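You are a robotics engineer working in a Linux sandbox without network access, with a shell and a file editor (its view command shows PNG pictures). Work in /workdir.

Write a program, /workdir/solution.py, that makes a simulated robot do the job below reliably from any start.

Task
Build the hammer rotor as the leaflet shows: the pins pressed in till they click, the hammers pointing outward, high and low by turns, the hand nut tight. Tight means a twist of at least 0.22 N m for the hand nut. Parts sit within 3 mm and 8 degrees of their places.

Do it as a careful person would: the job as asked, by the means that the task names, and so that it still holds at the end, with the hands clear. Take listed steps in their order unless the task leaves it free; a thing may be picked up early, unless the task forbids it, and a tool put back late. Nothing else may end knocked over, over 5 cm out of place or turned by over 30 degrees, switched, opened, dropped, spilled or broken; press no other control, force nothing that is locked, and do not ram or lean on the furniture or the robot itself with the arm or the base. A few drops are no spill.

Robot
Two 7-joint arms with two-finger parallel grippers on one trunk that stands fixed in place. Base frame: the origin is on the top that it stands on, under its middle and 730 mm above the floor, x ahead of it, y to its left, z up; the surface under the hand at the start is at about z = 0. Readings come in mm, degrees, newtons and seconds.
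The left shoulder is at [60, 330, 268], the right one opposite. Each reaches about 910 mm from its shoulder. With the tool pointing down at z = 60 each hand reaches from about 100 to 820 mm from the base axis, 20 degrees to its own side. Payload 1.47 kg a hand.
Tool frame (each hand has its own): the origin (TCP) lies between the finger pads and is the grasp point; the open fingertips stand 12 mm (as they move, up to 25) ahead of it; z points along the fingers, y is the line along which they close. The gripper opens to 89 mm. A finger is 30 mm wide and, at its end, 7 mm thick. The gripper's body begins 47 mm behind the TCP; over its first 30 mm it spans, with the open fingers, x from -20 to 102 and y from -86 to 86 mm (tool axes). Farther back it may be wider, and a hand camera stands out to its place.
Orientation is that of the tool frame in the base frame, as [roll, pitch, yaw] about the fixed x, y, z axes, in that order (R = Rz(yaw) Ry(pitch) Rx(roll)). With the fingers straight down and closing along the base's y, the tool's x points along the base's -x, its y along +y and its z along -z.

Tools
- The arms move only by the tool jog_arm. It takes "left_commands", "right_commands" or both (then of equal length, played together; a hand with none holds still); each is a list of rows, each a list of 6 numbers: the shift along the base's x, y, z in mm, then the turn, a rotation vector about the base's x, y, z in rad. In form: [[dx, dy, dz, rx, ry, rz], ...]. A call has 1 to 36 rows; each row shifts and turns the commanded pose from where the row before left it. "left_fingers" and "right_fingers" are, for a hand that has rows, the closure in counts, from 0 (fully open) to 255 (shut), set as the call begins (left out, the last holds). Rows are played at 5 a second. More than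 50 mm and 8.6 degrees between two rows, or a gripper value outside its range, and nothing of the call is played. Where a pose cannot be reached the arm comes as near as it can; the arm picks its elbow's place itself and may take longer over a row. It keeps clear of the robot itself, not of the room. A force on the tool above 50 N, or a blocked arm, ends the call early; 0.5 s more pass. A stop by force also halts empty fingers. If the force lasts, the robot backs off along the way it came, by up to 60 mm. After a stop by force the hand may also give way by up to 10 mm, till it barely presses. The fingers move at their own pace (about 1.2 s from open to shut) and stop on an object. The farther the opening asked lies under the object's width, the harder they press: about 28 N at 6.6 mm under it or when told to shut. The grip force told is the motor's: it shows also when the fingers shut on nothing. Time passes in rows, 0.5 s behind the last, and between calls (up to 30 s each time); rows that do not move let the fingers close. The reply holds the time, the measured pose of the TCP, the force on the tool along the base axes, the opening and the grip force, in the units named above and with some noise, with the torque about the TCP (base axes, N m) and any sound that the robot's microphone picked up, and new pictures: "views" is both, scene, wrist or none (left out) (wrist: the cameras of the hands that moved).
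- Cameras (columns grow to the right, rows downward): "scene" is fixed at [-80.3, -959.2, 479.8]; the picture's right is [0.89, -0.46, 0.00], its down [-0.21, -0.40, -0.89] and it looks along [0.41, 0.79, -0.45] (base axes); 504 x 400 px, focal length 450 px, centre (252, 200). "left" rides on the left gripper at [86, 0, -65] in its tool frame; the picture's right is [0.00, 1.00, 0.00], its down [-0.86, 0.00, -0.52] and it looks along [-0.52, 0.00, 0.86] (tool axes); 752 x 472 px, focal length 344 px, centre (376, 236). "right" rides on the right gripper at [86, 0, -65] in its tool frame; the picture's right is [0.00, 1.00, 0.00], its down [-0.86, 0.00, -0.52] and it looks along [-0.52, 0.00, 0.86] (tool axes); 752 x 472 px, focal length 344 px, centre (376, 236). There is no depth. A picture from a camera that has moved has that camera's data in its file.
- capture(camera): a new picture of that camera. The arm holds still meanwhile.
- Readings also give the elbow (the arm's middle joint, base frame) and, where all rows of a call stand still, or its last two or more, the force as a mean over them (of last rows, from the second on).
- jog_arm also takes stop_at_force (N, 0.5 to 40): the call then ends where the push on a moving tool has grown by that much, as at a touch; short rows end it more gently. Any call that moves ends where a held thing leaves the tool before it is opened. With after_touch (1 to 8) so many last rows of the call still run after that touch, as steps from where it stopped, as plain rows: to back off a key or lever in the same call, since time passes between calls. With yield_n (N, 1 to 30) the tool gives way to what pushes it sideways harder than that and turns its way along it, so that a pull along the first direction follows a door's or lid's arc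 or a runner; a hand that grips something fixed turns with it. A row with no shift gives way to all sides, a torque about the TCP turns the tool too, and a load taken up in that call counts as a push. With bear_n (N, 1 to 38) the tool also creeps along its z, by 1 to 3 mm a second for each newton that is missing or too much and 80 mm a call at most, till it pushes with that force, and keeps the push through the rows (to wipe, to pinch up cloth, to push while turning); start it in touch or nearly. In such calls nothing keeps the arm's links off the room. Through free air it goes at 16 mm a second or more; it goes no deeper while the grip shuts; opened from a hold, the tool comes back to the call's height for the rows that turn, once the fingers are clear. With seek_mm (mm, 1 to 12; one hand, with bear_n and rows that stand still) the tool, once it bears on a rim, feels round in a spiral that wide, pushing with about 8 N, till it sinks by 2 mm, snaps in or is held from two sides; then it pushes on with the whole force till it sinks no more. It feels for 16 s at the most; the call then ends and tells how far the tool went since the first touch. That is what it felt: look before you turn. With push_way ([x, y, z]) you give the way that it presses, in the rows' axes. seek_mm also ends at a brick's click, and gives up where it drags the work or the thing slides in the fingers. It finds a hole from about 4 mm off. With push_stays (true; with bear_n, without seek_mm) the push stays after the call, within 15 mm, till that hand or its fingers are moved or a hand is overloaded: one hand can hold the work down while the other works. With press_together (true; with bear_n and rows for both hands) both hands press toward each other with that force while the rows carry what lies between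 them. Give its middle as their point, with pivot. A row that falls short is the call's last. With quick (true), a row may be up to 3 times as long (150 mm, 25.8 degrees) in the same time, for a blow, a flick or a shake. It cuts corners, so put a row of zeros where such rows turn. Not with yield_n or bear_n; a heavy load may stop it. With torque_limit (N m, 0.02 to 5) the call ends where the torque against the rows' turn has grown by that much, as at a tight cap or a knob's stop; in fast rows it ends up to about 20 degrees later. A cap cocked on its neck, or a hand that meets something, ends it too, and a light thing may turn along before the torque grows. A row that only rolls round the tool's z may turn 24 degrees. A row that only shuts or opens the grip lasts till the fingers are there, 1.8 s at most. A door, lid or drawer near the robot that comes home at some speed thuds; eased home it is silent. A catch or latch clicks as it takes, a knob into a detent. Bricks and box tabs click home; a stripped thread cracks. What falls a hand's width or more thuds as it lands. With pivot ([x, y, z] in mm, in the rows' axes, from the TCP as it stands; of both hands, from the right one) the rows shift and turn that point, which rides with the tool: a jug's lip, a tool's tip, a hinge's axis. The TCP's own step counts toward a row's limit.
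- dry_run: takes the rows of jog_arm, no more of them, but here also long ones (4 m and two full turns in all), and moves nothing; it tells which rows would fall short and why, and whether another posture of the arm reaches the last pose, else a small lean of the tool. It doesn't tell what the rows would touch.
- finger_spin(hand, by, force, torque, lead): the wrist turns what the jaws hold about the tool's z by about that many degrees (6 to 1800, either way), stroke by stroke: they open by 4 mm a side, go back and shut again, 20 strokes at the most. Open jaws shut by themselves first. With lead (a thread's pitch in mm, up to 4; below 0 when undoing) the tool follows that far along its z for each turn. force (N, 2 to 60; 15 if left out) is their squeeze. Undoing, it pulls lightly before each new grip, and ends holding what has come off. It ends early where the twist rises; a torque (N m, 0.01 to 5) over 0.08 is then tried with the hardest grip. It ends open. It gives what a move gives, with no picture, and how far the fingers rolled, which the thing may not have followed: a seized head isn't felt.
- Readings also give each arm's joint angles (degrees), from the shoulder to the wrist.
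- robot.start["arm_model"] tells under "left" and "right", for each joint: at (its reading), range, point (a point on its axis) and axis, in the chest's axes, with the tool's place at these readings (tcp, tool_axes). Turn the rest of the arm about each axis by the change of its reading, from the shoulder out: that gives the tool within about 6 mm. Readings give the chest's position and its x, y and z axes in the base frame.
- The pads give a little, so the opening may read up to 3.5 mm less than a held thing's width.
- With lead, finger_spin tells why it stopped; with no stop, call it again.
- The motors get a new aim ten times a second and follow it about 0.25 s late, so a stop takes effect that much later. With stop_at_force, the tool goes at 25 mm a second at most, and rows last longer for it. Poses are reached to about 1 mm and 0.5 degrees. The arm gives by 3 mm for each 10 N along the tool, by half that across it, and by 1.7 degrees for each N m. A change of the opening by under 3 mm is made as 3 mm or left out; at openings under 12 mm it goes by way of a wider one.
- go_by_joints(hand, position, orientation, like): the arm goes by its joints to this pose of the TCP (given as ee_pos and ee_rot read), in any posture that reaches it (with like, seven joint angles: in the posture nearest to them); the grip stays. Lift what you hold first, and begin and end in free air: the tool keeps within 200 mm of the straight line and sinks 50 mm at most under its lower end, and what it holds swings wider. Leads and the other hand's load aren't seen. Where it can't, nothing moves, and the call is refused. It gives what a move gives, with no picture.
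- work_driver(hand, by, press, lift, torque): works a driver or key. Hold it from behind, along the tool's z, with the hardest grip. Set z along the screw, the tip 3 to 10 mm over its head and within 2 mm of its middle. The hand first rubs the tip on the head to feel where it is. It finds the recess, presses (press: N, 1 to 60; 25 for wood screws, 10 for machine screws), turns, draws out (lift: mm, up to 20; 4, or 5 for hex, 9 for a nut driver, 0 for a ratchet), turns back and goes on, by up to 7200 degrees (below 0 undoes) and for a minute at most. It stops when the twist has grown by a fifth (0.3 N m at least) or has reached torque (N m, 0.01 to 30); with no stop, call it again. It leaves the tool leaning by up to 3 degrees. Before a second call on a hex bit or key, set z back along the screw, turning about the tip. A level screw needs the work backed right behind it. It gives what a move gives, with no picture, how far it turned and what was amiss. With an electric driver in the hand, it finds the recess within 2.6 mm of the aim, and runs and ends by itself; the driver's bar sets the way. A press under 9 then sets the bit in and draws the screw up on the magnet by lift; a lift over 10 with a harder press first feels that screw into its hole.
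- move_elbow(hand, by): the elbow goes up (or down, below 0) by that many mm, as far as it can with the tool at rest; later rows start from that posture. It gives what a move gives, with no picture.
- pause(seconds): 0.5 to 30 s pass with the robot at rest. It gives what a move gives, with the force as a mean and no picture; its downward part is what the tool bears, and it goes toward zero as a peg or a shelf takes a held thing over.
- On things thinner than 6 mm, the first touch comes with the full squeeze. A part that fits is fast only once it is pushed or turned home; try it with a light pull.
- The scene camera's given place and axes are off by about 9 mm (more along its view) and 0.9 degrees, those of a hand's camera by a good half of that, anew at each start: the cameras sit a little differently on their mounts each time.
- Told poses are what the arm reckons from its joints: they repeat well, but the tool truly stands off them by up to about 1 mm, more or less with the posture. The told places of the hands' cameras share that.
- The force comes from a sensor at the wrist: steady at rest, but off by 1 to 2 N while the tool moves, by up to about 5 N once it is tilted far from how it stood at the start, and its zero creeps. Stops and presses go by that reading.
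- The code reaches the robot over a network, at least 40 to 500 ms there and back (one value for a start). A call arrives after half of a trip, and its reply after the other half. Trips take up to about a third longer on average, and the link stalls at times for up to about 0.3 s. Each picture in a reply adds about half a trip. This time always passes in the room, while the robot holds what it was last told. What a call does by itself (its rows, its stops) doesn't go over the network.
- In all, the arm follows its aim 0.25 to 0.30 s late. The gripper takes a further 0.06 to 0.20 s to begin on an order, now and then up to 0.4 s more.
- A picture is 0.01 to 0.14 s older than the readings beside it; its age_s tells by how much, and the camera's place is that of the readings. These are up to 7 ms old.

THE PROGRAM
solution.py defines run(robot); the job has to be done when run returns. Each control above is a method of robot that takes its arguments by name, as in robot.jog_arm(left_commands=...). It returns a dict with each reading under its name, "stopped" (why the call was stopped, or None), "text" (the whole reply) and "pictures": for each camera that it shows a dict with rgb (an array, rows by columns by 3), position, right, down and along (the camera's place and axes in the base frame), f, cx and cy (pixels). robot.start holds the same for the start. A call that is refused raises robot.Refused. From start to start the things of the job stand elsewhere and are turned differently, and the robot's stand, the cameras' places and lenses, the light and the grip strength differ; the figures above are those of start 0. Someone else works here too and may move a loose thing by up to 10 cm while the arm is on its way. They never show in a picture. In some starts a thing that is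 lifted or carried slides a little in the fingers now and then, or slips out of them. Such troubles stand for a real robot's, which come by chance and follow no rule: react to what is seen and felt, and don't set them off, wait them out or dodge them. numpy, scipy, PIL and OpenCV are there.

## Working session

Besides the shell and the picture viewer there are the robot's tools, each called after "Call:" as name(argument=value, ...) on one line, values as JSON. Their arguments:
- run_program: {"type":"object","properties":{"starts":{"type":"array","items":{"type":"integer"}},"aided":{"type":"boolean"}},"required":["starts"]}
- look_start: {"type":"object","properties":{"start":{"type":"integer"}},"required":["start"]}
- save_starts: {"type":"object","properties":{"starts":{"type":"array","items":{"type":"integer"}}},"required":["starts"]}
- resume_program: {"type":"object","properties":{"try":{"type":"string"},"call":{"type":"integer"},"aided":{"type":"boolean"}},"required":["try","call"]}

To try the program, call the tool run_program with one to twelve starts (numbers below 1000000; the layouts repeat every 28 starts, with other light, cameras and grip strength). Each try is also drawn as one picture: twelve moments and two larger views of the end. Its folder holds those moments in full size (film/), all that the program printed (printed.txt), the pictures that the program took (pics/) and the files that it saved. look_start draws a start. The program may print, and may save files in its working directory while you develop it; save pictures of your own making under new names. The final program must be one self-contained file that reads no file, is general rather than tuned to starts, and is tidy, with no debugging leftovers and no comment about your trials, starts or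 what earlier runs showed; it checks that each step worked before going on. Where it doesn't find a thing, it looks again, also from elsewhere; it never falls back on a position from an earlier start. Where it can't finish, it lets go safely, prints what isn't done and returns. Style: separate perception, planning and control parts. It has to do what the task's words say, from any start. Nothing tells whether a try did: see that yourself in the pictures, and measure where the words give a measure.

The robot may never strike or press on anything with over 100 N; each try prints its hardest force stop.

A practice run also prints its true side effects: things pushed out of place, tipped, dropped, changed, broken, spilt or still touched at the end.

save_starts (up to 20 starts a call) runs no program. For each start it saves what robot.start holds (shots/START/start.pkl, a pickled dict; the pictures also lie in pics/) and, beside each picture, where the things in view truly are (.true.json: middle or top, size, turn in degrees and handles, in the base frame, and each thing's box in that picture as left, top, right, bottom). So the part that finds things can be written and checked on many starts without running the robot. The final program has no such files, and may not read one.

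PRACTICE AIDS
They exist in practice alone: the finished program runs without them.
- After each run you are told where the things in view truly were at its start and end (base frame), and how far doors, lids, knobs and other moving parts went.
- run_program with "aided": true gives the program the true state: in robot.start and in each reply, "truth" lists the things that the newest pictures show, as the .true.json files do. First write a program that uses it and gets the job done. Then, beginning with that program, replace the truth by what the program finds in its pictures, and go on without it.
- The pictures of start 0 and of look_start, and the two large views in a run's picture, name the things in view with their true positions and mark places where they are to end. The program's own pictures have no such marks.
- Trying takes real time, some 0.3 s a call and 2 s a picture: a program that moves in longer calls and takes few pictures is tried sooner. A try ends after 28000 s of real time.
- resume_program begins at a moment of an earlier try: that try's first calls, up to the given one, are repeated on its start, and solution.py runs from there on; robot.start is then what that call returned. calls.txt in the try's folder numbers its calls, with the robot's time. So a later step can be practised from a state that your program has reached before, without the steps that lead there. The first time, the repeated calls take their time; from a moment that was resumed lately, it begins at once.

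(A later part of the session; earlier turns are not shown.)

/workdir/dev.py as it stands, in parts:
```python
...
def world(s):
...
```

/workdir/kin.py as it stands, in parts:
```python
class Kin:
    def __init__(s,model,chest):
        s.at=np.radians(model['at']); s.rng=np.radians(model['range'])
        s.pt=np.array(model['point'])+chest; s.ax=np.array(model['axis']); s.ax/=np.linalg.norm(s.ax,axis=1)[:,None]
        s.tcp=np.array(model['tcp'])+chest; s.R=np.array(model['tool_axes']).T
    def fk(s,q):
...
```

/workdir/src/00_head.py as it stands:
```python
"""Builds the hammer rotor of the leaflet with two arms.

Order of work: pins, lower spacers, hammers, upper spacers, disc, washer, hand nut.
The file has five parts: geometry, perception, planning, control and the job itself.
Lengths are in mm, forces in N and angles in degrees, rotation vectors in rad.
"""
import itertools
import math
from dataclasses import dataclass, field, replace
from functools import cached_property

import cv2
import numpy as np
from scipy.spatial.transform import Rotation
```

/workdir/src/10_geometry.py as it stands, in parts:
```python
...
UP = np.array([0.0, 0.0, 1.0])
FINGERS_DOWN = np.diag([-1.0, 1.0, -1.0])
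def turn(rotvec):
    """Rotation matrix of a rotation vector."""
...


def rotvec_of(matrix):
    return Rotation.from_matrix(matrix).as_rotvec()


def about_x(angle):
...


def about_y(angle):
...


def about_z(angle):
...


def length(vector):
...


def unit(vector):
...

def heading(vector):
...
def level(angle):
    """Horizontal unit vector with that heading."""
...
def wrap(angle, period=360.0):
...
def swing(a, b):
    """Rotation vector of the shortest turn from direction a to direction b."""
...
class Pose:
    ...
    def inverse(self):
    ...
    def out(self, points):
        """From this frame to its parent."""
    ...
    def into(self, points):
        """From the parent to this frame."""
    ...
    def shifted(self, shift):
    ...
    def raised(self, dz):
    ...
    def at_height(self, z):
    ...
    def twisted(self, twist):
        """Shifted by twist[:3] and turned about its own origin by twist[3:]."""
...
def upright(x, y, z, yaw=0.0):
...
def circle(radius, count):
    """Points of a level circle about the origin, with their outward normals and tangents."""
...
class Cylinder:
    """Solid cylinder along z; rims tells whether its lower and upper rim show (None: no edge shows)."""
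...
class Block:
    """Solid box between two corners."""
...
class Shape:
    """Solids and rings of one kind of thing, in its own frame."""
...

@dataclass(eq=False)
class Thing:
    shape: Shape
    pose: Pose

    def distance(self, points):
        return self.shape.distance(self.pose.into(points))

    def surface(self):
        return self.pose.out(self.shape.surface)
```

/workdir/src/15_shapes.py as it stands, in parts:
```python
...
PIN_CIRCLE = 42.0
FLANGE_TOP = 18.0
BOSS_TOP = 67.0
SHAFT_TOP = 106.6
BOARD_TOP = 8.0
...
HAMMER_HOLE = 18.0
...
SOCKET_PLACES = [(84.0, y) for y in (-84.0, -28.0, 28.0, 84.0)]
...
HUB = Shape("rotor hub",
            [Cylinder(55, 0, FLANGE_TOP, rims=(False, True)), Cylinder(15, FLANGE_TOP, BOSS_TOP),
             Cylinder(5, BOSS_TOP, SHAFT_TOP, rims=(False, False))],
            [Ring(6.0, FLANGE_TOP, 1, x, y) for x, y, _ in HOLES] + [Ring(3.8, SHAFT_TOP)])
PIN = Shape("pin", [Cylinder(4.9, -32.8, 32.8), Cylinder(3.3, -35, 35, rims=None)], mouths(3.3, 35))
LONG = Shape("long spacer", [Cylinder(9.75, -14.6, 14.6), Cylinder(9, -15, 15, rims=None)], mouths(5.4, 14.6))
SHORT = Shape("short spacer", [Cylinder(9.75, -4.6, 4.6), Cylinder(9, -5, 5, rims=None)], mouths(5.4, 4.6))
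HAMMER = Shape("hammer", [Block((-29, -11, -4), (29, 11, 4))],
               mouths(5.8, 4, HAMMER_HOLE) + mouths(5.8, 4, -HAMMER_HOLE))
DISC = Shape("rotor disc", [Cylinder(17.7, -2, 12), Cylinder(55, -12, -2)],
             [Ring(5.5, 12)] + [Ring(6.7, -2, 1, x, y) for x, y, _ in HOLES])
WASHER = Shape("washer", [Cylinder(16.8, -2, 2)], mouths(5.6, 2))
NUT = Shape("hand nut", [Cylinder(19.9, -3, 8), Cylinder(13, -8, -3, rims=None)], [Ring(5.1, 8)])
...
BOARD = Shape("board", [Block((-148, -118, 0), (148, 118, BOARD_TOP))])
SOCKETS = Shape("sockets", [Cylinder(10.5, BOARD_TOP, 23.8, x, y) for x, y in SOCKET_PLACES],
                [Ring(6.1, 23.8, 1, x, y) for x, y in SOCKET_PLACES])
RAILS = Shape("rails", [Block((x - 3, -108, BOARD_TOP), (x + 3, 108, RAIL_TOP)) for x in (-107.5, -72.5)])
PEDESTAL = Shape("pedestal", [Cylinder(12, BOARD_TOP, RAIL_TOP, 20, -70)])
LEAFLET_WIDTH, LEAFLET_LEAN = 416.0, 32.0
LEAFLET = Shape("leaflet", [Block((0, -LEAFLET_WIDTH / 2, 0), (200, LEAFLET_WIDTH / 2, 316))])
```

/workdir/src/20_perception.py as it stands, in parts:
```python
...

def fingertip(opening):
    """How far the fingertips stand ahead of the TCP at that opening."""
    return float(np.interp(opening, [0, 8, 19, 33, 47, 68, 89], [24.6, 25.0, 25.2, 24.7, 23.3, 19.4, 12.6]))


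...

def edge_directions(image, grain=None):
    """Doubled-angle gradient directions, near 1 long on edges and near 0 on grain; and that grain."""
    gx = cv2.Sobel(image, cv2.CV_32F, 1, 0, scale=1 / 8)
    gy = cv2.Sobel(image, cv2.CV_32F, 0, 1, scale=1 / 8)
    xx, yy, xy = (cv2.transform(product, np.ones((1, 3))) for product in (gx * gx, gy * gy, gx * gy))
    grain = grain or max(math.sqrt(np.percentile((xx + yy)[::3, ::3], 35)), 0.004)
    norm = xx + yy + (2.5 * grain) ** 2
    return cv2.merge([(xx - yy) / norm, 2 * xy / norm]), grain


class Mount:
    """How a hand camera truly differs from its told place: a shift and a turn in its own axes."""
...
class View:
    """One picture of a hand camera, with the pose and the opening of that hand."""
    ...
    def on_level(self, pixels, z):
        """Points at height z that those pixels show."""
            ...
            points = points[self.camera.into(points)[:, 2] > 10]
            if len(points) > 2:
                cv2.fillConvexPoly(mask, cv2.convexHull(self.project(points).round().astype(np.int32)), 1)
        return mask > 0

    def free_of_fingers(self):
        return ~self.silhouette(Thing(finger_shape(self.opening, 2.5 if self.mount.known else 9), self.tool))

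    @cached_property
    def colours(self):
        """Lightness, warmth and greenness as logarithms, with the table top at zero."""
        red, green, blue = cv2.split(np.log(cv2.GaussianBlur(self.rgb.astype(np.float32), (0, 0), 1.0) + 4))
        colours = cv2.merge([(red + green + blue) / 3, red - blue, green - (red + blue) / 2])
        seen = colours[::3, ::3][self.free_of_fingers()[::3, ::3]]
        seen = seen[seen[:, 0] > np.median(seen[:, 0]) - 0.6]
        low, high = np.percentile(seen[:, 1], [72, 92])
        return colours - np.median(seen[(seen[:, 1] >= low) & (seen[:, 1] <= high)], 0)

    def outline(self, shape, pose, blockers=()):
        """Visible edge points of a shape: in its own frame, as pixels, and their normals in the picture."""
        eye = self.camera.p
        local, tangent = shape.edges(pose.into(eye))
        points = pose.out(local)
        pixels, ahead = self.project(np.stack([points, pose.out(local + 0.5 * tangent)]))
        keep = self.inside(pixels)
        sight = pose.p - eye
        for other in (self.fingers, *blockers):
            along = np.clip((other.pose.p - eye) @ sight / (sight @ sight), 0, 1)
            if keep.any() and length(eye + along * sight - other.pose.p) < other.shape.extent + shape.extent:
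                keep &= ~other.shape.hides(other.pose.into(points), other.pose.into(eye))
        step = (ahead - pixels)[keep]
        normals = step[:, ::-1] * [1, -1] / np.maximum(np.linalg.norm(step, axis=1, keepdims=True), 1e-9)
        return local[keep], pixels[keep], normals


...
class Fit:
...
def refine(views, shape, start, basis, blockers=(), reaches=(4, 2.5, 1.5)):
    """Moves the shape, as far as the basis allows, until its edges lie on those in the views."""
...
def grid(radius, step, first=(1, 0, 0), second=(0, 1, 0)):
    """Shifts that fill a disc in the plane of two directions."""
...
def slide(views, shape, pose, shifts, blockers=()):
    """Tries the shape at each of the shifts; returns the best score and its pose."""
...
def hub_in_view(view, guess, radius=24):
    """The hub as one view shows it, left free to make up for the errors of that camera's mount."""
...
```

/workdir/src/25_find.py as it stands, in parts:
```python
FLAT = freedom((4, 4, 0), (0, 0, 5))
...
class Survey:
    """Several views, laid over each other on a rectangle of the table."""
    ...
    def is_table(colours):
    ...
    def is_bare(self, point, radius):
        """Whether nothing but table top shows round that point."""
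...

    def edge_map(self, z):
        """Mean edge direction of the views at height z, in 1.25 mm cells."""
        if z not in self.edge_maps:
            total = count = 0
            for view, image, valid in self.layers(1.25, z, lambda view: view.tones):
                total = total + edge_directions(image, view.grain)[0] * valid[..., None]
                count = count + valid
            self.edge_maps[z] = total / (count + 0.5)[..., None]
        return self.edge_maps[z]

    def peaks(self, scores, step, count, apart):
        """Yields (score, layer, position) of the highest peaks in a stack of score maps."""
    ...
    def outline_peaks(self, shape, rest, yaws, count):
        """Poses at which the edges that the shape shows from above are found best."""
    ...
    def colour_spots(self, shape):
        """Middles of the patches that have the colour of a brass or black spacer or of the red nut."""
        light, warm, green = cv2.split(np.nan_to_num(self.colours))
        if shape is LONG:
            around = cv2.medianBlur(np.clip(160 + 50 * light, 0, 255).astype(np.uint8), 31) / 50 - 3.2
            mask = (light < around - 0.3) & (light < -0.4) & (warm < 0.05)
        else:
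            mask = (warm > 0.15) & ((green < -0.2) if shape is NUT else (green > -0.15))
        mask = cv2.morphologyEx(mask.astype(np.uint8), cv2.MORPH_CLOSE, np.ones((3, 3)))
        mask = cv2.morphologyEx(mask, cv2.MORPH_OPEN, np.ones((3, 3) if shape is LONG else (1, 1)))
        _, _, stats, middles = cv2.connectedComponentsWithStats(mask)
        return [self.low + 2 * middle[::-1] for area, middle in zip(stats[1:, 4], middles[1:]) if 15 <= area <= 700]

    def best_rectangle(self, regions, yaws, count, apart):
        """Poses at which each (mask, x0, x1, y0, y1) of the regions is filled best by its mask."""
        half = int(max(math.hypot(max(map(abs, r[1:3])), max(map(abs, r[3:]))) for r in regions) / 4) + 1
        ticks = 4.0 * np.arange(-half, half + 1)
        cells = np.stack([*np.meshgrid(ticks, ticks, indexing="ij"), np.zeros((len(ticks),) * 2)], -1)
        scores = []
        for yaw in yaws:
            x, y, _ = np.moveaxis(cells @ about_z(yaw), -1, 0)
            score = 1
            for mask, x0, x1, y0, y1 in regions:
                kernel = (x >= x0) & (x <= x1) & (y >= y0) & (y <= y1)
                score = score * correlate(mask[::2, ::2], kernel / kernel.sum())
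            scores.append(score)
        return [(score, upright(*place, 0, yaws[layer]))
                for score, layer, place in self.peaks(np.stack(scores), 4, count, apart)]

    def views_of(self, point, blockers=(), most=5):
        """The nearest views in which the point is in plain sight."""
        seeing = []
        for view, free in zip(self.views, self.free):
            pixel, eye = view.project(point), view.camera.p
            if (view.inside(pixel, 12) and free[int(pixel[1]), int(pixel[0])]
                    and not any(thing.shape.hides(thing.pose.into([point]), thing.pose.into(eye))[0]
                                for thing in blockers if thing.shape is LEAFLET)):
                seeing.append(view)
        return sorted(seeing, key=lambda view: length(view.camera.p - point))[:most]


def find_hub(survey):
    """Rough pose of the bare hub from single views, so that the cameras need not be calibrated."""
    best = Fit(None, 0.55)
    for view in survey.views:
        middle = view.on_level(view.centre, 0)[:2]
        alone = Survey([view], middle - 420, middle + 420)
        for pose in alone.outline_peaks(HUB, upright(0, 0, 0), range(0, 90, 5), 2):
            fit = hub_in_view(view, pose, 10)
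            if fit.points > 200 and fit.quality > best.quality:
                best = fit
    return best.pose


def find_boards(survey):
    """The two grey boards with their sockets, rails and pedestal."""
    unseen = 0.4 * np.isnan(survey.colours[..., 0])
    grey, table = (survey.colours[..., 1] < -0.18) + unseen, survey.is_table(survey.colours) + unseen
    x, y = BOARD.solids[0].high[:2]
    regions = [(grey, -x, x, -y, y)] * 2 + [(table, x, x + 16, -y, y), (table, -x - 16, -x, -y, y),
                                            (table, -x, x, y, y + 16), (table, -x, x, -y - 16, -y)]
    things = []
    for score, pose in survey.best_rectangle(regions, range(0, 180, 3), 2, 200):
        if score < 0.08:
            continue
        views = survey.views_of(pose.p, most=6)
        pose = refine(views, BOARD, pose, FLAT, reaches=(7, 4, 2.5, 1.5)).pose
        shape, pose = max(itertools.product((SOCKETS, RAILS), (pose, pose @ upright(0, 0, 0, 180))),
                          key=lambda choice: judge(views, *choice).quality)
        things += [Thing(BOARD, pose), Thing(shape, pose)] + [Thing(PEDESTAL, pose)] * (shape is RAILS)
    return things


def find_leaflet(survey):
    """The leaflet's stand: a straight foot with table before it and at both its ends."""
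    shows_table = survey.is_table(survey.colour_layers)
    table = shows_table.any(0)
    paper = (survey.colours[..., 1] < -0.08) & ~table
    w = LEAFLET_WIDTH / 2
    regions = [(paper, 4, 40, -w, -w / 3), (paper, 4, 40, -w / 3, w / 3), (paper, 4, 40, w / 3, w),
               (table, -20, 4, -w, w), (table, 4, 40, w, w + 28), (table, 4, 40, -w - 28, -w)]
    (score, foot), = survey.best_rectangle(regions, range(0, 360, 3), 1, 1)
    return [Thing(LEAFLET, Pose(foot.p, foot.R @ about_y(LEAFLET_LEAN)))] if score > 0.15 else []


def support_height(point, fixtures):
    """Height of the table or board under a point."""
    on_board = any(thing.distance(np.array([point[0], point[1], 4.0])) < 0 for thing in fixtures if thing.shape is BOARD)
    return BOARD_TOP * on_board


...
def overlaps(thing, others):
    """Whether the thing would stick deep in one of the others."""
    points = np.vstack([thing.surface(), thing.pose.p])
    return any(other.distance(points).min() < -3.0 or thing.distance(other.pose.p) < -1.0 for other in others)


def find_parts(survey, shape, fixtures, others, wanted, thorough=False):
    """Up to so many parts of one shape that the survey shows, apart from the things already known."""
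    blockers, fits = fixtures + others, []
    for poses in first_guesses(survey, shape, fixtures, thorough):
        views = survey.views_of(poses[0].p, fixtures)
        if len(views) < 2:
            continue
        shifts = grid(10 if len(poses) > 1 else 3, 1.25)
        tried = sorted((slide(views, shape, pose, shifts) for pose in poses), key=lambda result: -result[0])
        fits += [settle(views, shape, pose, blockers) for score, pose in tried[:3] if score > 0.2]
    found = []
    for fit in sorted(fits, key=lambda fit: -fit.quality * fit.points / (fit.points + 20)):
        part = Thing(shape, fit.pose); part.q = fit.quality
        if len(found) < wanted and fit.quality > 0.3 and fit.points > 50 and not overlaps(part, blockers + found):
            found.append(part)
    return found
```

```bash
cd /workdir; python3 - <<'E'
def sub(f,a,b,cnt=1):
    s=open(f).read(); assert a in s,(f,a); open(f,'w').write(s.replace(a,b))
def between(f,a,b,new):
    s=open(f).read(); i=s.index(a); j=s.index(b,i) if b else len(s); open(f,'w').write(s[:i]+new+s[j:])
open('ed.py','w').write('''def sub(f,a,b):
    f='/workdir/src/'+f; s=open(f).read(); assert a in s,(f,a); open(f,'w').write(s.replace(a,b))
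def between(f,a,b,new):
    f='/workdir/src/'+f; s=open(f).read(); i=s.index(a); j=s.index(b,i+1) if b else len(s); open(f,'w').write(s[:i]+new+s[j:])
''')
E
python3 - <<'E'
from ed import *
between('15_shapes.py','LEAFLET_WIDTH, LEAFLET_LEAN',None,'''
# The leaflet's x runs up its face from the middle of its foot; the stand lies behind that face.
LEAFLET_WIDTH, LEAFLET_SLOPE = 414.0, 61.0
SHEET = Shape("sheet", [Block((0, -LEAFLET_WIDTH / 2, -1), (308, LEAFLET_WIDTH / 2, 0))])
LEAFLET = Shape("leaflet", [Block((0, -LEAFLET_WIDTH / 2, -180), (310, LEAFLET_WIDTH / 2, 0))])

ARM_FOOT = Shape("arm foot", [Cylinder(65, 0, 16), Cylinder(50, 16, 170), Cylinder(72, 170, 330)])
TRUNK = Shape("trunk", [Cylinder(58, 0, 130), Cylinder(35, 130, 600, x=-20)])
HAND_CAMERA = np.array([86.0, 0.0, -65.0])
PAD_HALF_WIDTH = 15.5
WIDEST = 89.0


def fingertip(opening):
    """How far the fingertips stand ahead of the TCP at that opening."""
    return float(np.interp(opening, [0, 8, 19, 33, 47, 68, 89], [24.6, 25.0, 25.2, 24.7, 23.3, 19.4, 12.6]))


def finger_shape(opening, margin=0.0):
    tip, inner = fingertip(opening), opening / 2
    solids = []
    for side in (1, -1):
        for half_width, thickness, back, front in ((PAD_HALF_WIDTH, 7, tip - 60, tip), (11, 15, tip - 75, tip - 8)):
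            y0, y1 = sorted((side * inner, side * (inner + thickness)))
            solids.append(Block(np.array([-half_width, y0, back]) - margin, np.array([half_width, y1, front]) + margin))
    return Shape("fingers", solids)


@cache
def gripper_shape(opening):
    """Fingers, knuckles, body, camera and its bracket, in the tool frame."""
    knuckle, root = 54 + 0.4 * opening, fingertip(opening) - 40
    return Shape("gripper", finger_shape(opening).solids + [
        Block((-16, -opening / 2 - 22, root - 14), (16, opening / 2 + 22, root)),
        Block((-16, -knuckle, -90), (16, knuckle, root - 14)),
        Block((-29, -56, -80), (29, 56, -47)), Block((-39, -56, -200), (39, 56, -80)),
        Block((68, -17, -95), (110, 17, -52)), Block((29, -7, -130), (85, 7, -80))])


''')
between('20_perception.py','def fingertip(','def edge_directions','')
sub('00_head.py','import cached_property','import cache, cached_property')
between('10_geometry.py','@dataclass(eq=False)\nclass Thing',None,'''@dataclass(eq=False)
class Thing:
    shape: Shape
    pose: Pose

    def distance(self, points):
        return self.shape.distance(self.pose.into(points))

    def surface(self):
        return self.pose.out(self.shape.surface)

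    def hides(self, points, eye):
        return self.shape.hides(self.pose.into(points), self.pose.into(eye))


class Group:
    """Things that keep their places to each other; serves as one shape."""

    def __init__(self, name, members):
        self.name, self.members = name, list(members)
        self.surface = np.vstack([member.surface() for member in self.members])
        self.extent = np.linalg.norm(self.surface, axis=1).max()

    def hides(self, points, eye):
        return np.any([member.hides(points, eye) for member in self.members], axis=0)

    def edges(self, eye):
        points, tangents = [], []
        for member in self.members:
            local, tangent = member.shape.edges(member.pose.into(eye))
            points.append(member.pose.out(local))
            tangents.append(tangent @ member.pose.R.T)
        points, tangents = np.vstack(points), np.vstack(tangents)
        keep = ~self.hides(points, eye)
        return points[keep], tangents[keep]

    def distance(self, points):
        return np.min([member.distance(points) for member in self.members], axis=0)


def gap(thing, others, far=20.0):
    """Least distance between a thing and the others, up to far."""
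    points, least = thing.surface(), far
    middle = (points.min(0) + points.max(0)) / 2
    radius = np.linalg.norm(points - middle, axis=1).max()
    for other in others:
        reach = other.shape.extent + far
        if length(other.pose.p - middle) > reach + radius or thing.distance(other.pose.p) > reach:
            continue
        near = points[np.linalg.norm(points - other.pose.p, axis=1) < reach]
        least = min(least, thing.distance(other.surface()).min(), other.distance(near).min(initial=far))
    return least


''')
sub('20_perception.py',"keep &= ~other.shape.hides(other.pose.into(points), other.pose.into(eye))","keep &= ~other.hides(points, eye)")
between('25_find.py',"                    and not any(thing.shape.hides","                seeing.append","                    and not any(thing.hides([point], eye)[0] for thing in blockers if thing.shape is LEAFLET)):\n")
between('25_find.py',"            mask = (light < around - 0.3)","    def best_rectangle",'''            likeness = np.clip((around - light - 0.25) / 0.9, 0, 1) * (warm < 0.08)
        else:
            likeness = np.clip((warm - 0.1) / 0.3, 0, 1) * ((green < -0.2) if shape is NUT else (green > -0.15))
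        likeness = cv2.GaussianBlur(likeness.astype(np.float32), (0, 0), shape.solids[0].radius / 3)
        likeness *= likeness >= cv2.dilate(likeness, np.ones((5, 5)))
        return [place for score, _, place in self.peaks(likeness[None], 2, 60, 14) if score > 0.15]

''')
between('25_find.py',"    best = Fit(None, 0.55)","def find_boards",'''    sightings = []
    for view in survey.views:
        middle = view.on_level(view.centre, 0)[:2]
        alone = Survey([view], middle - 400, middle + 400)
        for spot in alone.outline_peaks(FLANGE, upright(0, 0, 0), [0], 2):
            _, pose = max((slide([view], HUB, spot @ upright(0, 0, 0, yaw), grid(3, 1)) for yaw in range(0, 90, 3)),
                          key=lambda tried: tried[0])
            hub = hub_in_view(view, pose, 10)
            disc = refine([view], DISC, hub.pose @ upright(0, 0, FLANGE_TOP + 2), FLAT, reaches=(2,))
            if hub.points > 200 and hub.quality > max(0.5, disc.quality + 0.04):
                sightings.append(hub)
        if len(sightings) >= 3:
            break
    if not sightings:
        return None
    best = max(sightings, key=lambda fit: fit.quality).pose
    return upright(*best.p[:2], 0, best.yaw)


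''')
sub('15_shapes.py','PIN = Shape("pin"','FLANGE = Shape("flange", HUB.solids[:1])\nPIN = Shape("pin"')
between('25_find.py',"    return [Thing(LEAFLET, Pose(foot.p","def support_height",'''    if score < 0.15:
        return []
    face = Pose(foot.p, foot.R @ about_y(-LEAFLET_SLOPE))
    return [Thing(LEAFLET, refine(survey.views, SHEET, face, FLAT, reaches=(8, 4, 2)).pose)]


''')
sub('25_find.py',"or thing.distance(other.pose.p) < -1.0 for other in others)","or thing.distance(other.pose.p) < -1.0\n               for other in others if not (thing.shape is PIN and other.shape is SOCKETS))")
sub('25_find.py','''        if len(views) < 2:
            continue
''','''        if len(views) < 2 or not survey.is_on_table(poses[0].p) or any(
                other.distance(poses[0].p + 5 * UP) < 0 for other in blockers if other.shape is not SOCKETS):
            continue
''')
sub('25_find.py','''    def edge_map(self''','''    @cached_property
    def table_outline(self):
        table = cv2.morphologyEx(self.is_table(self.colours).astype(np.uint8), cv2.MORPH_OPEN, np.ones((9, 9)))
        return cv2.convexHull((self.low + 2 * np.argwhere(table | (not table.any()))).astype(np.float32))

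    def is_on_table(self, point):
        return cv2.pointPolygonTest(self.table_outline, (float(point[0]), float(point[1])), True) > -60

    def edge_map(self''')
E
cat > src/30_planning.py <<'E'
# ======================================================================================
# Planning: what stands where, the order of work, reach, grasps and routes
# ======================================================================================

PIN_FOOT = 4.0


@dataclass(eq=False)
class Seat:
    """A place on the rotor for one part, in the hub's frame."""
    shape: Shape
    pose: Pose
    label: str


def leaflet_steps():
    """The seats of each step of the leaflet; hammers lie high and low by turns."""
    def on_pin(k, shape, foot, label, outward=0.0):
        x, y, _ = (PIN_CIRCLE + outward) * level(90 * k)
        return Seat(shape, upright(x, y, foot - shape.bottom, 90 * k), f"{label} {k + 1}")

    steps = [[], [], [], []]
    for k in range(4):
        lower, upper = (SHORT, LONG) if k % 2 else (LONG, SHORT)
        shelf = FLANGE_TOP + 2 * lower.top
        steps[0].append(on_pin(k, PIN, PIN_FOOT, "pin"))
        steps[1].append(on_pin(k, lower, FLANGE_TOP, "lower spacer"))
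        steps[2].append(on_pin(k, HAMMER, shelf, "hammer", HAMMER_HOLE))
        steps[3].append(on_pin(k, upper, shelf + 2 * HAMMER.top, "upper spacer"))
    foot = BOSS_TOP
    for shape in (DISC, WASHER, NUT):
        steps.append([Seat(shape, upright(0, 0, foot - shape.bottom), shape.name)])
        foot += 2 * shape.top
    return [sorted(step, key=lambda seat: seat.pose.p[2]) for step in steps]


class World:
    """What is known to stand on the table."""

    def __init__(self, shoulders):
        self.fixtures = [Thing(TRUNK, upright(0, 0, 0))] + [Thing(ARM_FOOT, upright(x, y, 0)) for x, y, _ in shoulders]
        self.parts = []
        self.rotor = None
        self.survey = None

    def things(self, but=()):
        return [thing for thing in (*self.fixtures, *self.parts, self.rotor) if thing and thing not in but]

    def floors(self):
        return [thing for thing in self.fixtures if thing.shape in (BOARD, RAILS, PEDESTAL)]

    def obstacles(self, but=()):
        return self.things([*but, *self.floors()])

    def loose(self, shape):
        return [part for part in self.parts if part.shape is shape]

    def floor_gap(self, thing):
        return min(thing.surface()[:, 2].min(), gap(thing, self.floors()))

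    def add_to_rotor(self, shape, pose):
        self.rotor.shape = Group("rotor", [*self.rotor.shape.members, Thing(shape, pose)])


class Kinematics:
    """Model of one arm, for postures with the elbow up."""

    def __init__(self, model, chest):
        self.zero, self.limits = np.radians(model["at"]), np.array(model["range"], float)
        self.points, self.axes = chest.out(model["point"]), np.array([unit(chest.R @ axis) for axis in model["axis"]])
        self.tool = chest @ Pose(np.array(model["tcp"]), np.array(model["tool_axes"]).T)
        self.shoulder = self.points[0]

    def chain(self, angles):
        """The tool's pose and each joint's place and axis at joint angles in rad."""
        link, points, axes = upright(0, 0, 0), [], []
        for point, axis, angle in zip(self.points, self.axes, angles - self.zero):
            points.append(link.out(point))
            axes.append(link.R @ axis)
            R = turn(axis * angle)
            link = link @ Pose(point - R @ point, R)
        return link @ self.tool, np.array(points), np.array(axes)

    def bearing(self, point):
        return heading(point - self.shoulder)

    def radius(self, point):
        return length((point - self.shoulder)[:2])

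    def solve(self, tool):
        """Joint angles for a tool pose, and whether they reach it."""
        side, bearing = np.sign(self.axes[0, 2]), self.bearing(tool.out([0, 0, -240]))
        angles = np.radians([side * bearing, -5, 0, 120, 0, 65, side * wrap(bearing - tool.yaw)])
        for _ in range(25):
            pose, points, axes = self.chain(angles)
            miss = np.concatenate([(tool.p - pose.p) / 300, cv2.Rodrigues(tool.R @ pose.R.T)[0].ravel()])
            if np.abs(miss).max() < 2e-3:
                break
            slopes = np.vstack([np.cross(axes, pose.p - points).T / 300, axes.T]) * [1, 1, 0, 1, 1, 1, 1]
            step = slopes.T @ np.linalg.solve(slopes @ slopes.T + 1e-3 * np.eye(6), miss)
            angles += step * min(1.0, 0.5 / np.abs(step).max())
        angles = np.degrees(angles)
        angles[6] = wrap(angles[6])
        return angles, np.abs(miss).max() < 2e-3

    def posture(self, tool, fixtures=()):
        """Joint angles for a tool pose, or None if they come near a limit or the forearm near a fixture."""
        angles, reached = self.solve(tool)
        margins = np.array([10, 5, 0, 4, 10, 10, 14])
        if (not reached or angles[3] < 33 or abs(angles[4]) > 100 or angles[5] < 12
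                or np.any(angles < self.limits[:, 0] + margins) or np.any(angles > self.limits[:, 1] - margins)):
            return None
        points = self.chain(np.radians(angles))[1]
        links = np.vstack([np.linspace(points[3], points[4], 8), tool.out([[0, 0, -250], [0, 0, -200]])])
        clear = [links[:, 2].min()] + [thing.distance(links).min() for thing in fixtures if thing.shape is LEAFLET]
        return angles if min(clear) > 85 else None

    def roll_between(self, start, goal):
        """Swing of the tool's axis, and the roll about it that keeps the last joint off its ends."""
        lean = swing(start.R[:, 2], goal.R[:, 2])
        roll = heading(((turn(lean) @ start.R).T @ goal.R)[:, 0])
        change = self.solve(goal)[0] - self.solve(start)[0]
        wanted = np.sign(self.axes[6] @ self.tool.R[:, 2]) * (change[6] - change[0])
        return lean, wanted + wrap(roll - wanted)


def line(start, goal, step=40.0):
    """Poses on the straight way from start to goal, one for each row."""
    twist = np.concatenate([goal.p - start.p, rotvec_of(goal.R @ start.R.T)])
    count = max(1, math.ceil(length(twist[:3]) / step), math.ceil(length(twist[3:]) / 0.1))
    return [start.twisted(twist * k / count) for k in range(1, count + 1)]


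def sweep(kinematics, start, goal, round_shoulder):
    """Poses from start to goal, straight or on an arc round the shoulder, rolling the way the wrist allows."""
    lean, roll = kinematics.roll_between(start, goal)
    ends = np.array([[kinematics.radius(pose.p), kinematics.bearing(pose.p), pose.p[2]] for pose in (start, goal)])
    way = length(goal.p - start.p) + round_shoulder * 0.3 * ends[:, 0].max() * math.radians(np.ptp(ends[:, 1]))
    count = max(1, math.ceil(way / 42), math.ceil(math.hypot(roll, math.degrees(length(lean))) / 8.2))
    poses = []
    for share in np.arange(1, count + 1) / count:
        radius, bearing, z = ends[0] + share * (ends[1] - ends[0])
        place = (np.append((kinematics.shoulder + radius * level(bearing))[:2], z) if round_shoulder
                 else start.p + share * (goal.p - start.p))
        poses.append(Pose(place, turn(lean * share) @ start.R @ about_z(roll * share)))
    return poses


def hand_shape(opening, load=None):
    gripper = gripper_shape(round(opening))
    return Group("hand", [Thing(gripper, upright(0, 0, 0)), load]) if load else gripper


def route(world, kinematics, start, goal, hand):
    """A free way for a hand shape: up as far as needed, across, and down. None if there is none."""
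    things = world.things()
    room = min(14.0, *(gap(Thing(hand, pose), things) - 1 for pose in (start, goal)))
    low, high = sorted((start.p[2], goal.p[2]))
    heights = sorted({low, high, *(z for z in (130, 170, 210, 260, 330, 380) if z > low)})
    for height, round_shoulder in itertools.product(heights, (False, True)):
        first, last = (pose.at_height(max(pose.p[2], height)) for pose in (start, goal))
        across = sweep(kinematics, first, last, round_shoulder)
        poses = line(start, first) * (first.p[2] > start.p[2] + 0.1) + across + line(last, goal) * (last.p[2] > goal.p[2] + 0.1)
        fine = (pose for a, b in zip([start] + poses, poses) for pose in line(a, b, 22))
        if (all(gap(Thing(hand, pose), things, 15) >= room for pose in fine)
                and all(kinematics.posture(pose, world.fixtures) is not None for pose in across[::-2])):
            return poses
    return None


def side_up(shape, pose):
    """The same resting pose with the part's z upward, where both its faces are alike."""
    flip = pose.R[2, 2] < 0 and shape not in (DISC, NUT)
    return Pose(pose.p, pose.R @ about_x(180)) if flip else pose


# Width of each part between the pads, and how far below its top the fingertips reach.
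GRIPS = {PIN: (10, 28), LONG: (19.5, 17), SHORT: (19.5, 8), HAMMER: (22, 6.5),
         DISC: (35.5, 12), WASHER: (34, 4), NUT: (40, 11)}
FLOOR_ROOM = 1.2
HOVER = 70.0


@dataclass(eq=False)
class Grasp:
    """A tool pose on a part; inhand is the part's pose in the tool frame."""
    tool: Pose
    inhand: Pose
    width: float
    cost: float = 0.0
    opening: float = 0.0

    @property
    def hover(self):
        return self.tool @ upright(0, 0, -HOVER)


def straight_grasps(part):
    """Grasps along the part's axis, from which it can go straight onto the rotor."""
    shape, pose = part.shape, side_up(part.shape, part.pose)
    if pose.R[2, 2] < math.cos(math.radians(50)):
        return
    width, depth = GRIPS[shape]
    height = shape.top - depth + fingertip(width)
    if shape is HAMMER:
        choices = [(pose @ upright(0, 0, 0, end), -9, yaw) for end in (0, 180) for yaw in (0, 180)]
    elif pose.tilt > 12:
        uphill = pose @ upright(0, 0, 0, heading(pose.R[2]))
        choices = [(uphill, shift, yaw) for shift in (0, 4, 7) for yaw in (0, 180)]
    else:
        choices = [(pose, 0, yaw) for yaw in range(0, 360, 15)]
    for (frame, shift, yaw), lift in itertools.product(choices, (0, 1.3)):
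        tool = frame @ Pose(np.array([shift, 0, height + lift]), about_z(yaw) @ FINGERS_DOWN)
        yield Grasp(tool, tool.inverse() @ frame, width, 3 * lift)


def closing_lines(shape, pose):
    """Yields the level lines along which a part can be pinched: direction, width and points of contact."""
    axis, solid = pose.R[:, 2], shape.solids[0]
    if shape is HAMMER:
        for k in range(3):
            if abs(pose.R[2, k]) < 0.3:
                spans = [[0] if j == k else np.linspace(-1, 1, 7) * min(solid.high[j], 8) for j in range(3)]
                yield from ((side * pose.R[:, k], 2 * solid.high[k], list(itertools.product(*spans))) for side in (1, -1))
        return
    spine = np.linspace(solid.z0, solid.z1, 15)[:, None] * UP
    if pose.tilt < 5:
        yield from ((level(yaw), GRIPS[shape][0], spine) for yaw in range(0, 360, 15))
        return
    yield from ((side * unit(np.cross(axis, UP)), GRIPS[shape][0], spine) for side in (1, -1))
    if pose.tilt > 80:
        yield from ((side * level(heading(axis)), 2 * shape.top, circle(0.7 * solid.radius, 16)[0]) for side in (1, -1))


def leaning_grasps(world, part):
    """Grasps with the tool leaning about the line of closing, as deep as the floor allows."""
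    shape, pose = part.shape, side_up(part.shape, part.pose)
    floors = [thing for thing in world.floors() if thing.distance(pose.p) < 70]
    for closing, width, contacts in closing_lines(shape, pose):
        contacts, tip = pose.out(contacts), fingertip(width)
        sideways = unit(np.cross(closing, UP))
        plumb = np.column_stack([-sideways, closing, np.cross(closing, sideways)])
        tips = np.array(list(itertools.product(np.linspace(-PAD_HALF_WIDTH, PAD_HALF_WIDTH, 13),
                                               np.array([-1, 1]) * (width / 2 + 5), [tip, tip - 6])))
        for lean, shift in itertools.product(range(-50, 51, 5), (-22, 0, 22) if shape is PIN else range(-12, 13, 3)):
            R = plumb @ about_y(lean)
            tool = Pose(contacts.mean(0) + shift * sideways - tip * R[:, 2], R)
            sinks = np.arange(8, -12, -0.5) if shape is not DISC else np.array([5.5 - 15.5 * abs(R[2, 0])])
            trials = tool.out(tips) - sinks[:, None, None] * UP
            room = np.min([trials[..., 2]] + [floor.distance(trials) for floor in floors], axis=(0, 2))
            tool = tool.raised(-sinks[np.argmax(room > FLOOR_ROOM)])
            x, _, z = tool.into(contacts).T
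            held = np.clip(np.minimum(PAD_HALF_WIDTH - np.abs(x), tip - z) / 3, 0, 1).mean() * (2.5 if shape is PIN else 1)
            if held > 0.3 and room.max() > FLOOR_ROOM:
                yield Grasp(tool, tool.inverse() @ pose, width, 25 * (1 - min(held, 0.8)) + (lean / 20) ** 2)


def fit_fingers(world, part, grasp):
    """The grasp with the opening that leaves most room, and dearer if that is little; None if too little."""
    if world.floor_gap(Thing(hand_shape(grasp.width), grasp.tool)) < FLOOR_ROOM - 0.5:
        return None
    obstacles, options = world.obstacles([part]), []
    for play in (8.0, 4.0):
        hand = hand_shape(min(grasp.width + 2 * play, WIDEST))
        room = min(gap(Thing(hand, grasp.tool @ upright(0, 0, -back)), obstacles, 12) for back in (0, 25, HOVER))
        options.append((min(room, 1.5 * play), play))
        if room > 6:
            break
    room, play = max(options)
    return replace(grasp, cost=grasp.cost + 12 - room, opening=min(grasp.width + 2 * play, WIDEST)) if room > 2 else None


def entry_height(seat):
    """How far above its seat a part first meets the rotor."""
    tip = {PIN: FLANGE_TOP, DISC: SHAFT_TOP, WASHER: SHAFT_TOP, NUT: SHAFT_TOP}.get(seat.shape, PIN_FOOT + 2 * PIN.top)
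    return tip - (seat.pose.p[2] + seat.shape.bottom)


def over_seat(tool, seat):
    return tool.raised(entry_height(seat) + 14)


def choose_spin(world, kinematics, seat, inhand, wrist):
    """The turn of a held part about its axis that suits the hand best at the seat; None if none does."""
    hand, options = hand_shape(GRIPS[seat.shape][0] + 10), []
    for spin in range(0, 360, {HAMMER: 360, DISC: 90}.get(seat.shape, 10)):
        tool = world.rotor.pose @ seat.pose @ upright(0, 0, 0, spin) @ inhand.inverse()
        angles = kinematics.posture(tool, world.fixtures)
        if angles is not None:
            outward = world.rotor.pose.R @ (seat.pose.p * [1, 1, 0]) / PIN_CIRCLE
            cost = abs(angles[6] - wrist) / 100 + max(abs(angles[6]) - 135, 0) / 8 - 3 * outward @ tool.R[:, 0]
            options.append((cost, spin, tool))
    best = (math.inf, None)
    for cost, spin, tool in sorted(options, key=lambda option: option[0]):
        if cost >= best[0]:
            break
        room = gap(Thing(hand, tool), world.obstacles([] if seat.pose.p[:2].any() else [world.rotor]), 8) if (
            not seat.pose.p[:2].any()) else gap(Thing(hand, tool.raised(3)), world.obstacles(), 4)
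        cost += max(4 - room, 0)
        if room > 2 and cost < best[0] and kinematics.posture(over_seat(tool, seat).raised(10), world.fixtures) is not None:
            best = (cost, spin)
    return best[1]


def reachable(world, kinematics, grasp):
    """Joint angles at the grasp if the arm can also come in and lift off; else None."""
    angles = kinematics.posture(grasp.tool, world.fixtures)
    ways = (grasp.hover, grasp.tool.raised(40))
    if angles is None or any(kinematics.posture(pose, world.fixtures) is None for pose in ways):
        return None
    return angles


def plan_fetch(world, hands, part, seat):
    """Yields (hand, grasp), best first, with which the part can be taken straight to its seat."""
    options = []
    for grasp in straight_grasps(part):
        if grasp := fit_fingers(world, part, grasp):
            for hand in hands:
                if (angles := hand.kinematics.posture(grasp.tool, world.fixtures)) is not None:
                    strain = max(abs(angles[6]) - 120, 0) / 10 + abs(angles[6] - hand.angles[6]) / 90
                    strain += hand.kinematics.radius(part.pose.p) / 40 + 3 * hand.parked
                    options.append((grasp.cost + strain, hand, grasp, angles[6]))
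    refused = dict.fromkeys(hands, 0)
    for _, hand, grasp, wrist in sorted(options, key=lambda option: option[0]):
        if refused[hand] < 4 and reachable(world, hand.kinematics, grasp) is not None:
            if choose_spin(world, hand.kinematics, seat, grasp.inhand, wrist) is not None:
                yield hand, grasp
            else:
                refused[hand] += 1


# How far from upright a part may be let go and still come to rest on its face.
TIPPING = {SHORT: 40, HAMMER: 25, WASHER: 40, NUT: 30, DISC: 5, LONG: 0, PIN: 0}


def best_release(shape, inhand, width):
    """How to set a held part down: cost, the tool's lean, the part's height, and whether it ends upright."""
    fingers, options = finger_shape(width).surface, []
    exact = math.degrees(math.atan2(inhand.R[0, 2], -inhand.R[2, 2]))
    for lean in (*range(-55, 56, 5), wrap(exact, 180)):
        R = FINGERS_DOWN @ about_y(lean)
        pose = side_up(shape, Pose(np.zeros(3), R @ inhand.R))
        stands = pose.R[2, 2] > 0 and pose.tilt < TIPPING[shape] + 1.5
        if abs(lean) <= 56 and (stands or pose.tilt > 86):
            foot = -pose.out(shape.surface)[:, 2].min()
            fall = max(0.0, 0.8 - ((fingers - inhand.p) @ R[2]).min() - foot)
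            if fall < (3.0 if TIPPING[shape] or not stands else 0.8):
                options.append((2 * fall + pose.tilt / 10 * stands + (lean / 25) ** 2, lean, foot + fall, stands))
    return min(options, key=lambda option: option[0] + 100 * (not option[3]), default=None)


def free_spots(world, kinematics, shape, near, but=()):
    """Places with room to set a part down and to take it up again, the handiest first."""
    if shape is PIN:
        for rack in (thing for thing in world.fixtures if thing.shape is SOCKETS):
            for point in rack.pose.out([(x, y, BOARD_TOP) for x, y in SOCKET_PLACES]):
                if all(part.distance(point + 20 * UP) > 8 for part in world.parts if part not in but):
                    yield point
        return
    points = np.append(kinematics.shoulder[:2], 0) + grid(560, 20)
    points = points[(points[:, 0] > 190) & (np.linalg.norm(points[:, :2] - kinematics.shoulder[:2], axis=1) > 270)]
    room = np.full(len(points), 90.0)
    for thing in world.things(but):
        if thing.shape is BOARD:
            beyond = (np.abs(thing.pose.into(points)[:, :2]) - BOARD.solids[0].high[:2]).max(1)
            points[beyond < 0, 2] = BOARD_TOP
            room = np.minimum(room, np.abs(beyond) + 15)
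        else:
            room = np.minimum(room, thing.distance(points * [1, 1, 0] + 14 * UP) - 40 * (thing is world.rotor))
    cost = np.linalg.norm(points - near, axis=1) + 0.5 * np.linalg.norm(points - world.rotor.pose.p, axis=1) - 6 * room
    taken = []
    for k in np.argsort(cost):
        point = points[k]
        if (room[k] > shape.extent + 28 and all(length(point - other) > 45 for other in taken)
                and (point[2] > 0 or world.survey.is_bare(point, shape.extent + 15))):
            taken.append(point)
            yield point


def plan_set_down(world, kinematics, load, width, start, but=()):
    """Yields tool poses at which a held part rests on a free spot."""
    if not (release := best_release(load.shape, load.pose, width)):
        return
    _, lean, height, stands = release
    hand, wrist = hand_shape(width + 16), kinematics.solve(start)[0][6]
    spots = free_spots(world, kinematics, load.shape if stands or load.shape is not PIN else HAMMER, start.p, but)
    for spot in itertools.islice(spots, 8):
        options = []
        for yaw in range(0, 360, 15):
            R = about_z(yaw) @ FINGERS_DOWN @ about_y(lean)
            tool = Pose(spot + height * UP - R @ load.pose.p, R)
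            if (angles := kinematics.posture(tool, world.fixtures)) is not None:
                options.append((abs(angles[4]) / 20 + abs(angles[5] - 80) / 25 + abs(angles[6] - wrist) / 90
                                + max(abs(angles[6]) - 120, 0) / 10, tool))
        for _, tool in sorted(options, key=lambda option: option[0]):
            ways = (tool, tool.raised(40), tool @ upright(0, 0, -40))
            if (all(gap(Thing(hand, pose), world.obstacles(but), 10) > 6 for pose in ways)
                    and reachable(world, kinematics, Grasp(tool, load.pose, width)) is not None):
                yield tool


def plan_restage(world, hands, part):
    """Yields (hand, grasp), best first, with which the part can be set down better than it lies."""
    options = []
    for grasp in leaning_grasps(world, part):
        if release := best_release(part.shape, grasp.inhand, grasp.width):
            for hand in hands:
                outward = level(hand.kinematics.bearing(part.pose.p))
                wrist = hand.kinematics.radius(grasp.tool.out([0, 0, -247]))
                strain = 6 * abs(np.cross(outward, grasp.tool.R[:, 2])[2]) + ((wrist - 450) / 150) ** 2
                if 170 < wrist < 725:
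                    options.append((grasp.cost + release[0] + 100 * (not release[3]) + strain, hand, grasp))
    for _, hand, grasp in sorted(options, key=lambda option: option[0]):
        if reachable(world, hand.kinematics, grasp) is not None and (grasp := fit_fingers(world, part, grasp)):
            load = Thing(part.shape, grasp.inhand)
            if next(plan_set_down(world, hand.kinematics, load, grasp.width, grasp.tool, [part]), None):
                yield hand, grasp


def plan_views(world, kinematics, point, distance, count, slant=30, skew=0):
    """Up to count tool poses from which the hand camera sees a point, from sides as different as can be."""
    options, hand = [], hand_shape(WIDEST)
    for bearing in range(0, 360, 20):
        for extra, lean in ((0, 0), (0, 20), (15, 0), (20, -25)):
            camera = point + distance * about_z(bearing) @ about_y(slant + extra) @ UP
            R = about_z(bearing + 180 + skew) @ about_y(lean) @ FINGERS_DOWN
            tool = Pose(camera - R @ HAND_CAMERA, R)
            angles = kinematics.posture(tool, world.fixtures)
            if (angles is not None and abs(angles[6]) < 150 and gap(Thing(hand, tool), world.things(), 25) > 22
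                    and not any(thing.hides([point + 10 * UP], camera)[0] for thing in world.fixtures)):
                options.append((bearing, angles[6], extra + abs(lean), tool))
                break
    chosen = []
    while options and len(chosen) < count:
        best = max(options, key=lambda option: min([abs(wrap(option[0] - other[0])) for other in chosen] + [110])
                   - option[2] - abs(option[1]) / 10)
        chosen.append(best)
        options.remove(best)
    return [option[3] for option in sorted(chosen, key=lambda option: option[1])]


def survey_poses(kinematics):
    """Tool poses, high above everything, from which one hand sees its half of the table."""
    side = np.sign(kinematics.shoulder[1])
    for x, y, yaw, lean in ((330, 590, 180, 22), (500, 520, 180, 22), (330, 330, 180, 22), (500, 260, 180, 22),
                            (640, 190, 180 + 60 * side, 0), (650, 110, 180 + 90 * side, 28),
                            (490, 60, 180, 22), (290, 90, 180, 22)):
        R = about_z(yaw) @ about_y(lean) @ FINGERS_DOWN
        yield Pose(np.array([x, side * y, 440.0]) - R @ HAND_CAMERA, R)


def rest_pose(kinematics):
    bearing = 55 * np.sign(kinematics.shoulder[1])
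    return Pose(kinematics.shoulder + 330 * level(bearing), about_z(bearing + 180) @ FINGERS_DOWN).at_height(335)


E
cat > src/40_control.py <<'E'
# ======================================================================================
# Control: moving one hand, gripping, feeling and looking
# ======================================================================================

class Mishap(Exception):
    """A step did not go as meant; it may be tried again."""


class Hand:
    """One arm with its gripper and camera. aim is the commanded pose, pose the measured one."""

    def __init__(self, robot, side):
        self.robot, self.side = robot, side
        chest = Pose(np.array(robot.start["chest position"]), np.array(robot.start["chest axes"]).T)
        self.kinematics = Kinematics(robot.start["arm_model"][side], chest)
        self.mount = Mount()
        self.load = None
        self.parked = False
        self.read(robot.start)
        self.aim = self.pose

    def read(self, reply):
        self.reply = reply
        self.pose = Pose(np.array(reply[f"{self.side}_ee_pos"], float),
                         Rotation.from_euler("xyz", reply[f"{self.side}_ee_rot"], degrees=True).as_matrix())
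        self.angles = np.array(reply[f"{self.side}_joint angles"])
        self.force = np.array(reply[f"{self.side}_force"])
        self.torque = np.array(reply[f"{self.side}_torque"])
        self.opening = reply[f"{self.side}_grip_width"]
        self.stopped = reply["stopped"]

    def heard(self, sound):
        return sound in self.reply["text"].lower()

    def rows(self, poses):
        return [[*map(float, b.p - a.p), *map(float, rotvec_of(b.R @ a.R.T))] for a, b in zip([self.aim] + poses, poses)]

    def play(self, poses, opening=None, **options):
        """Moves through the poses, one a row; returns whether it got to their end without a stop."""
        if opening is not None:
            options[f"{self.side}_fingers"] = round(255 * (1 - min(max(opening / WIDEST, 0), 1)))
        self.parked = False
        for first in range(0, len(poses), 36):
            batch = poses[first:first + 36]
            way = unit(batch[-1].p - self.aim.p)
            self.read(self.robot.jog_arm(**{f"{self.side}_commands": self.rows(batch)}, **options))
            self.aim = batch[-1]
            if self.stopped:
                self.aim = self.aim.shifted(way * (way @ (self.pose.p - self.aim.p)))
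            self.follow_reading(trust=1.0 if "bear_n" in options else 0.0 if self.stopped else 0.2)
            if self.stopped:
                return False
        return True

    def follow_reading(self, trust):
        """Draws the reckoned aim toward the measured pose, wholly where the arm fell short of it."""
        miss = np.concatenate([self.pose.p - self.aim.p, rotvec_of(self.pose.R @ self.aim.R.T)])
        short = length(miss[:3]) > 3 or length(miss[3:]) > 0.03
        self.aim = self.aim.twisted(miss * (1.0 if short else trust))

    def can_play(self, poses):
        """Asks the robot whether the arm can follow the poses."""
        sparse = poses[::-max(3, len(poses) // 30 + 1)][::-1]
        return "fall short" not in self.robot.dry_run(**{f"{self.side}_commands": self.rows(sparse)})["text"]

    def move(self, goal, step=25.0, **options):
        return self.play(line(self.aim, goal, step), **options)

    def feel_to(self, goal, force, speed=20.0):
        """Moves until the push has grown by that force; returns whether it touched something."""
        return not self.move(goal, max(speed / 5, length(goal.p - self.aim.p) / 35), stop_at_force=force)

    def set_opening(self, opening):
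        fingers = round(255 * (1 - min(max(opening / WIDEST, 0), 1)))
        self.read(self.robot.jog_arm(**{f"{self.side}_commands": [[0.0] * 6], f"{self.side}_fingers": fingers}))

    def look(self):
        self.read(self.robot.jog_arm(**{f"{self.side}_commands": [[0.0] * 6]}, views="wrist"))
        return View(self.reply["pictures"][self.side], self.mount, self.pose, self.opening)

    def wait(self, seconds=0.5):
        self.read(self.robot.pause(seconds=seconds))

    def spin(self, **options):
        self.read(self.robot.finger_spin(hand=self.side, **options))
        self.aim = self.pose

    def raise_elbow(self):
        """Brings the elbow back up where it has drifted from the posture that the plans assume."""
        if abs(self.angles[2]) > 25 and (angles := self.kinematics.posture(self.pose)) is not None:
            self.read(self.robot.go_by_joints(
                hand=self.side, position=self.aim.p.tolist(), like=angles.tolist(),
                orientation=Rotation.from_matrix(self.aim.R).as_euler("xyz", degrees=True).tolist()))
            self.follow_reading(0.3)


E
(python3 t5.py 33 36 > v/o1 2>&1 &  python3 t5.py 51 53 > v/o2 2>&1; wait); cat v/o1 v/o2
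```

```text
33 hub [  10. -158.] [('rail', [329.0, -562.0], 10), ('sock', [367.0, 49.0], 0), ('leaf', [566.0, -259.0], 2)]
    dis1 q0.44 e0.0/0?| ham4 q0.35(0.30) e23.6/0| was1 q0.72(0.37) e0.8/0| nut1 q0.87 e0.0/0?| pin4 q0.52 e0.3/0???| sh4 q0.61(0.44) e0.5/1| lo4 q0.70 e0.8/0| t [ 3.  4.  7. 18.]
36 hub [0. 7.] [('sock', [366.0, 151.0], 1), ('rail', [378.0, -455.0], 4), ('leaf', [576.0, -150.0], 2)]
    dis1 q0.56 e0.7/0| ham4 q0.55(0.33) e2.2/2| was1 q0.69(0.36) e1.0/0| nut1 q0.70 e0.0/0?| pin4 q0.51 e0.3/0???| sh4 q0.63(0.54) e0.8/4| lo4 q0.66 e0.8/0| t [ 2.  4.  6. 17.]
51 hub [ 0. -0.] [('sock', [361.0, 156.0], -8), ('rail', [345.0, -473.0], 16), ('leaf', [563.0, -90.0], -4)]
    dis1 q0.64 e0.5/0| ham4 q0.65(0.44) e1.2/0| was1 q0.75(0.33) e0.3/0| nut1 q0.83 e0.0/0?| pin4 q0.47 e0.4/0???| sh4 q0.50 e1.0/1| lo4 q0.74 e0.5/0| t [ 2.  4.  6. 19.]
53 hub [6. 1.] [('sock', [223.0, 24.0], 95), ('rail', [741.0, -19.0], 90), ('leaf', [539.0, 241.0], 88)]
    dis1 q0.61 e0.5/0| ham4 q0.43(0.35) e1.3/14?| was1 q0.33(0.31) e0.0/0?| nut0 q1.00 e0.0/0| pin4 q0.53 e0.6/0??| sh4 q0.37 e5.0/38| lo4 q0.64 e0.9/2| t [ 3.  4.  6. 16.]
```

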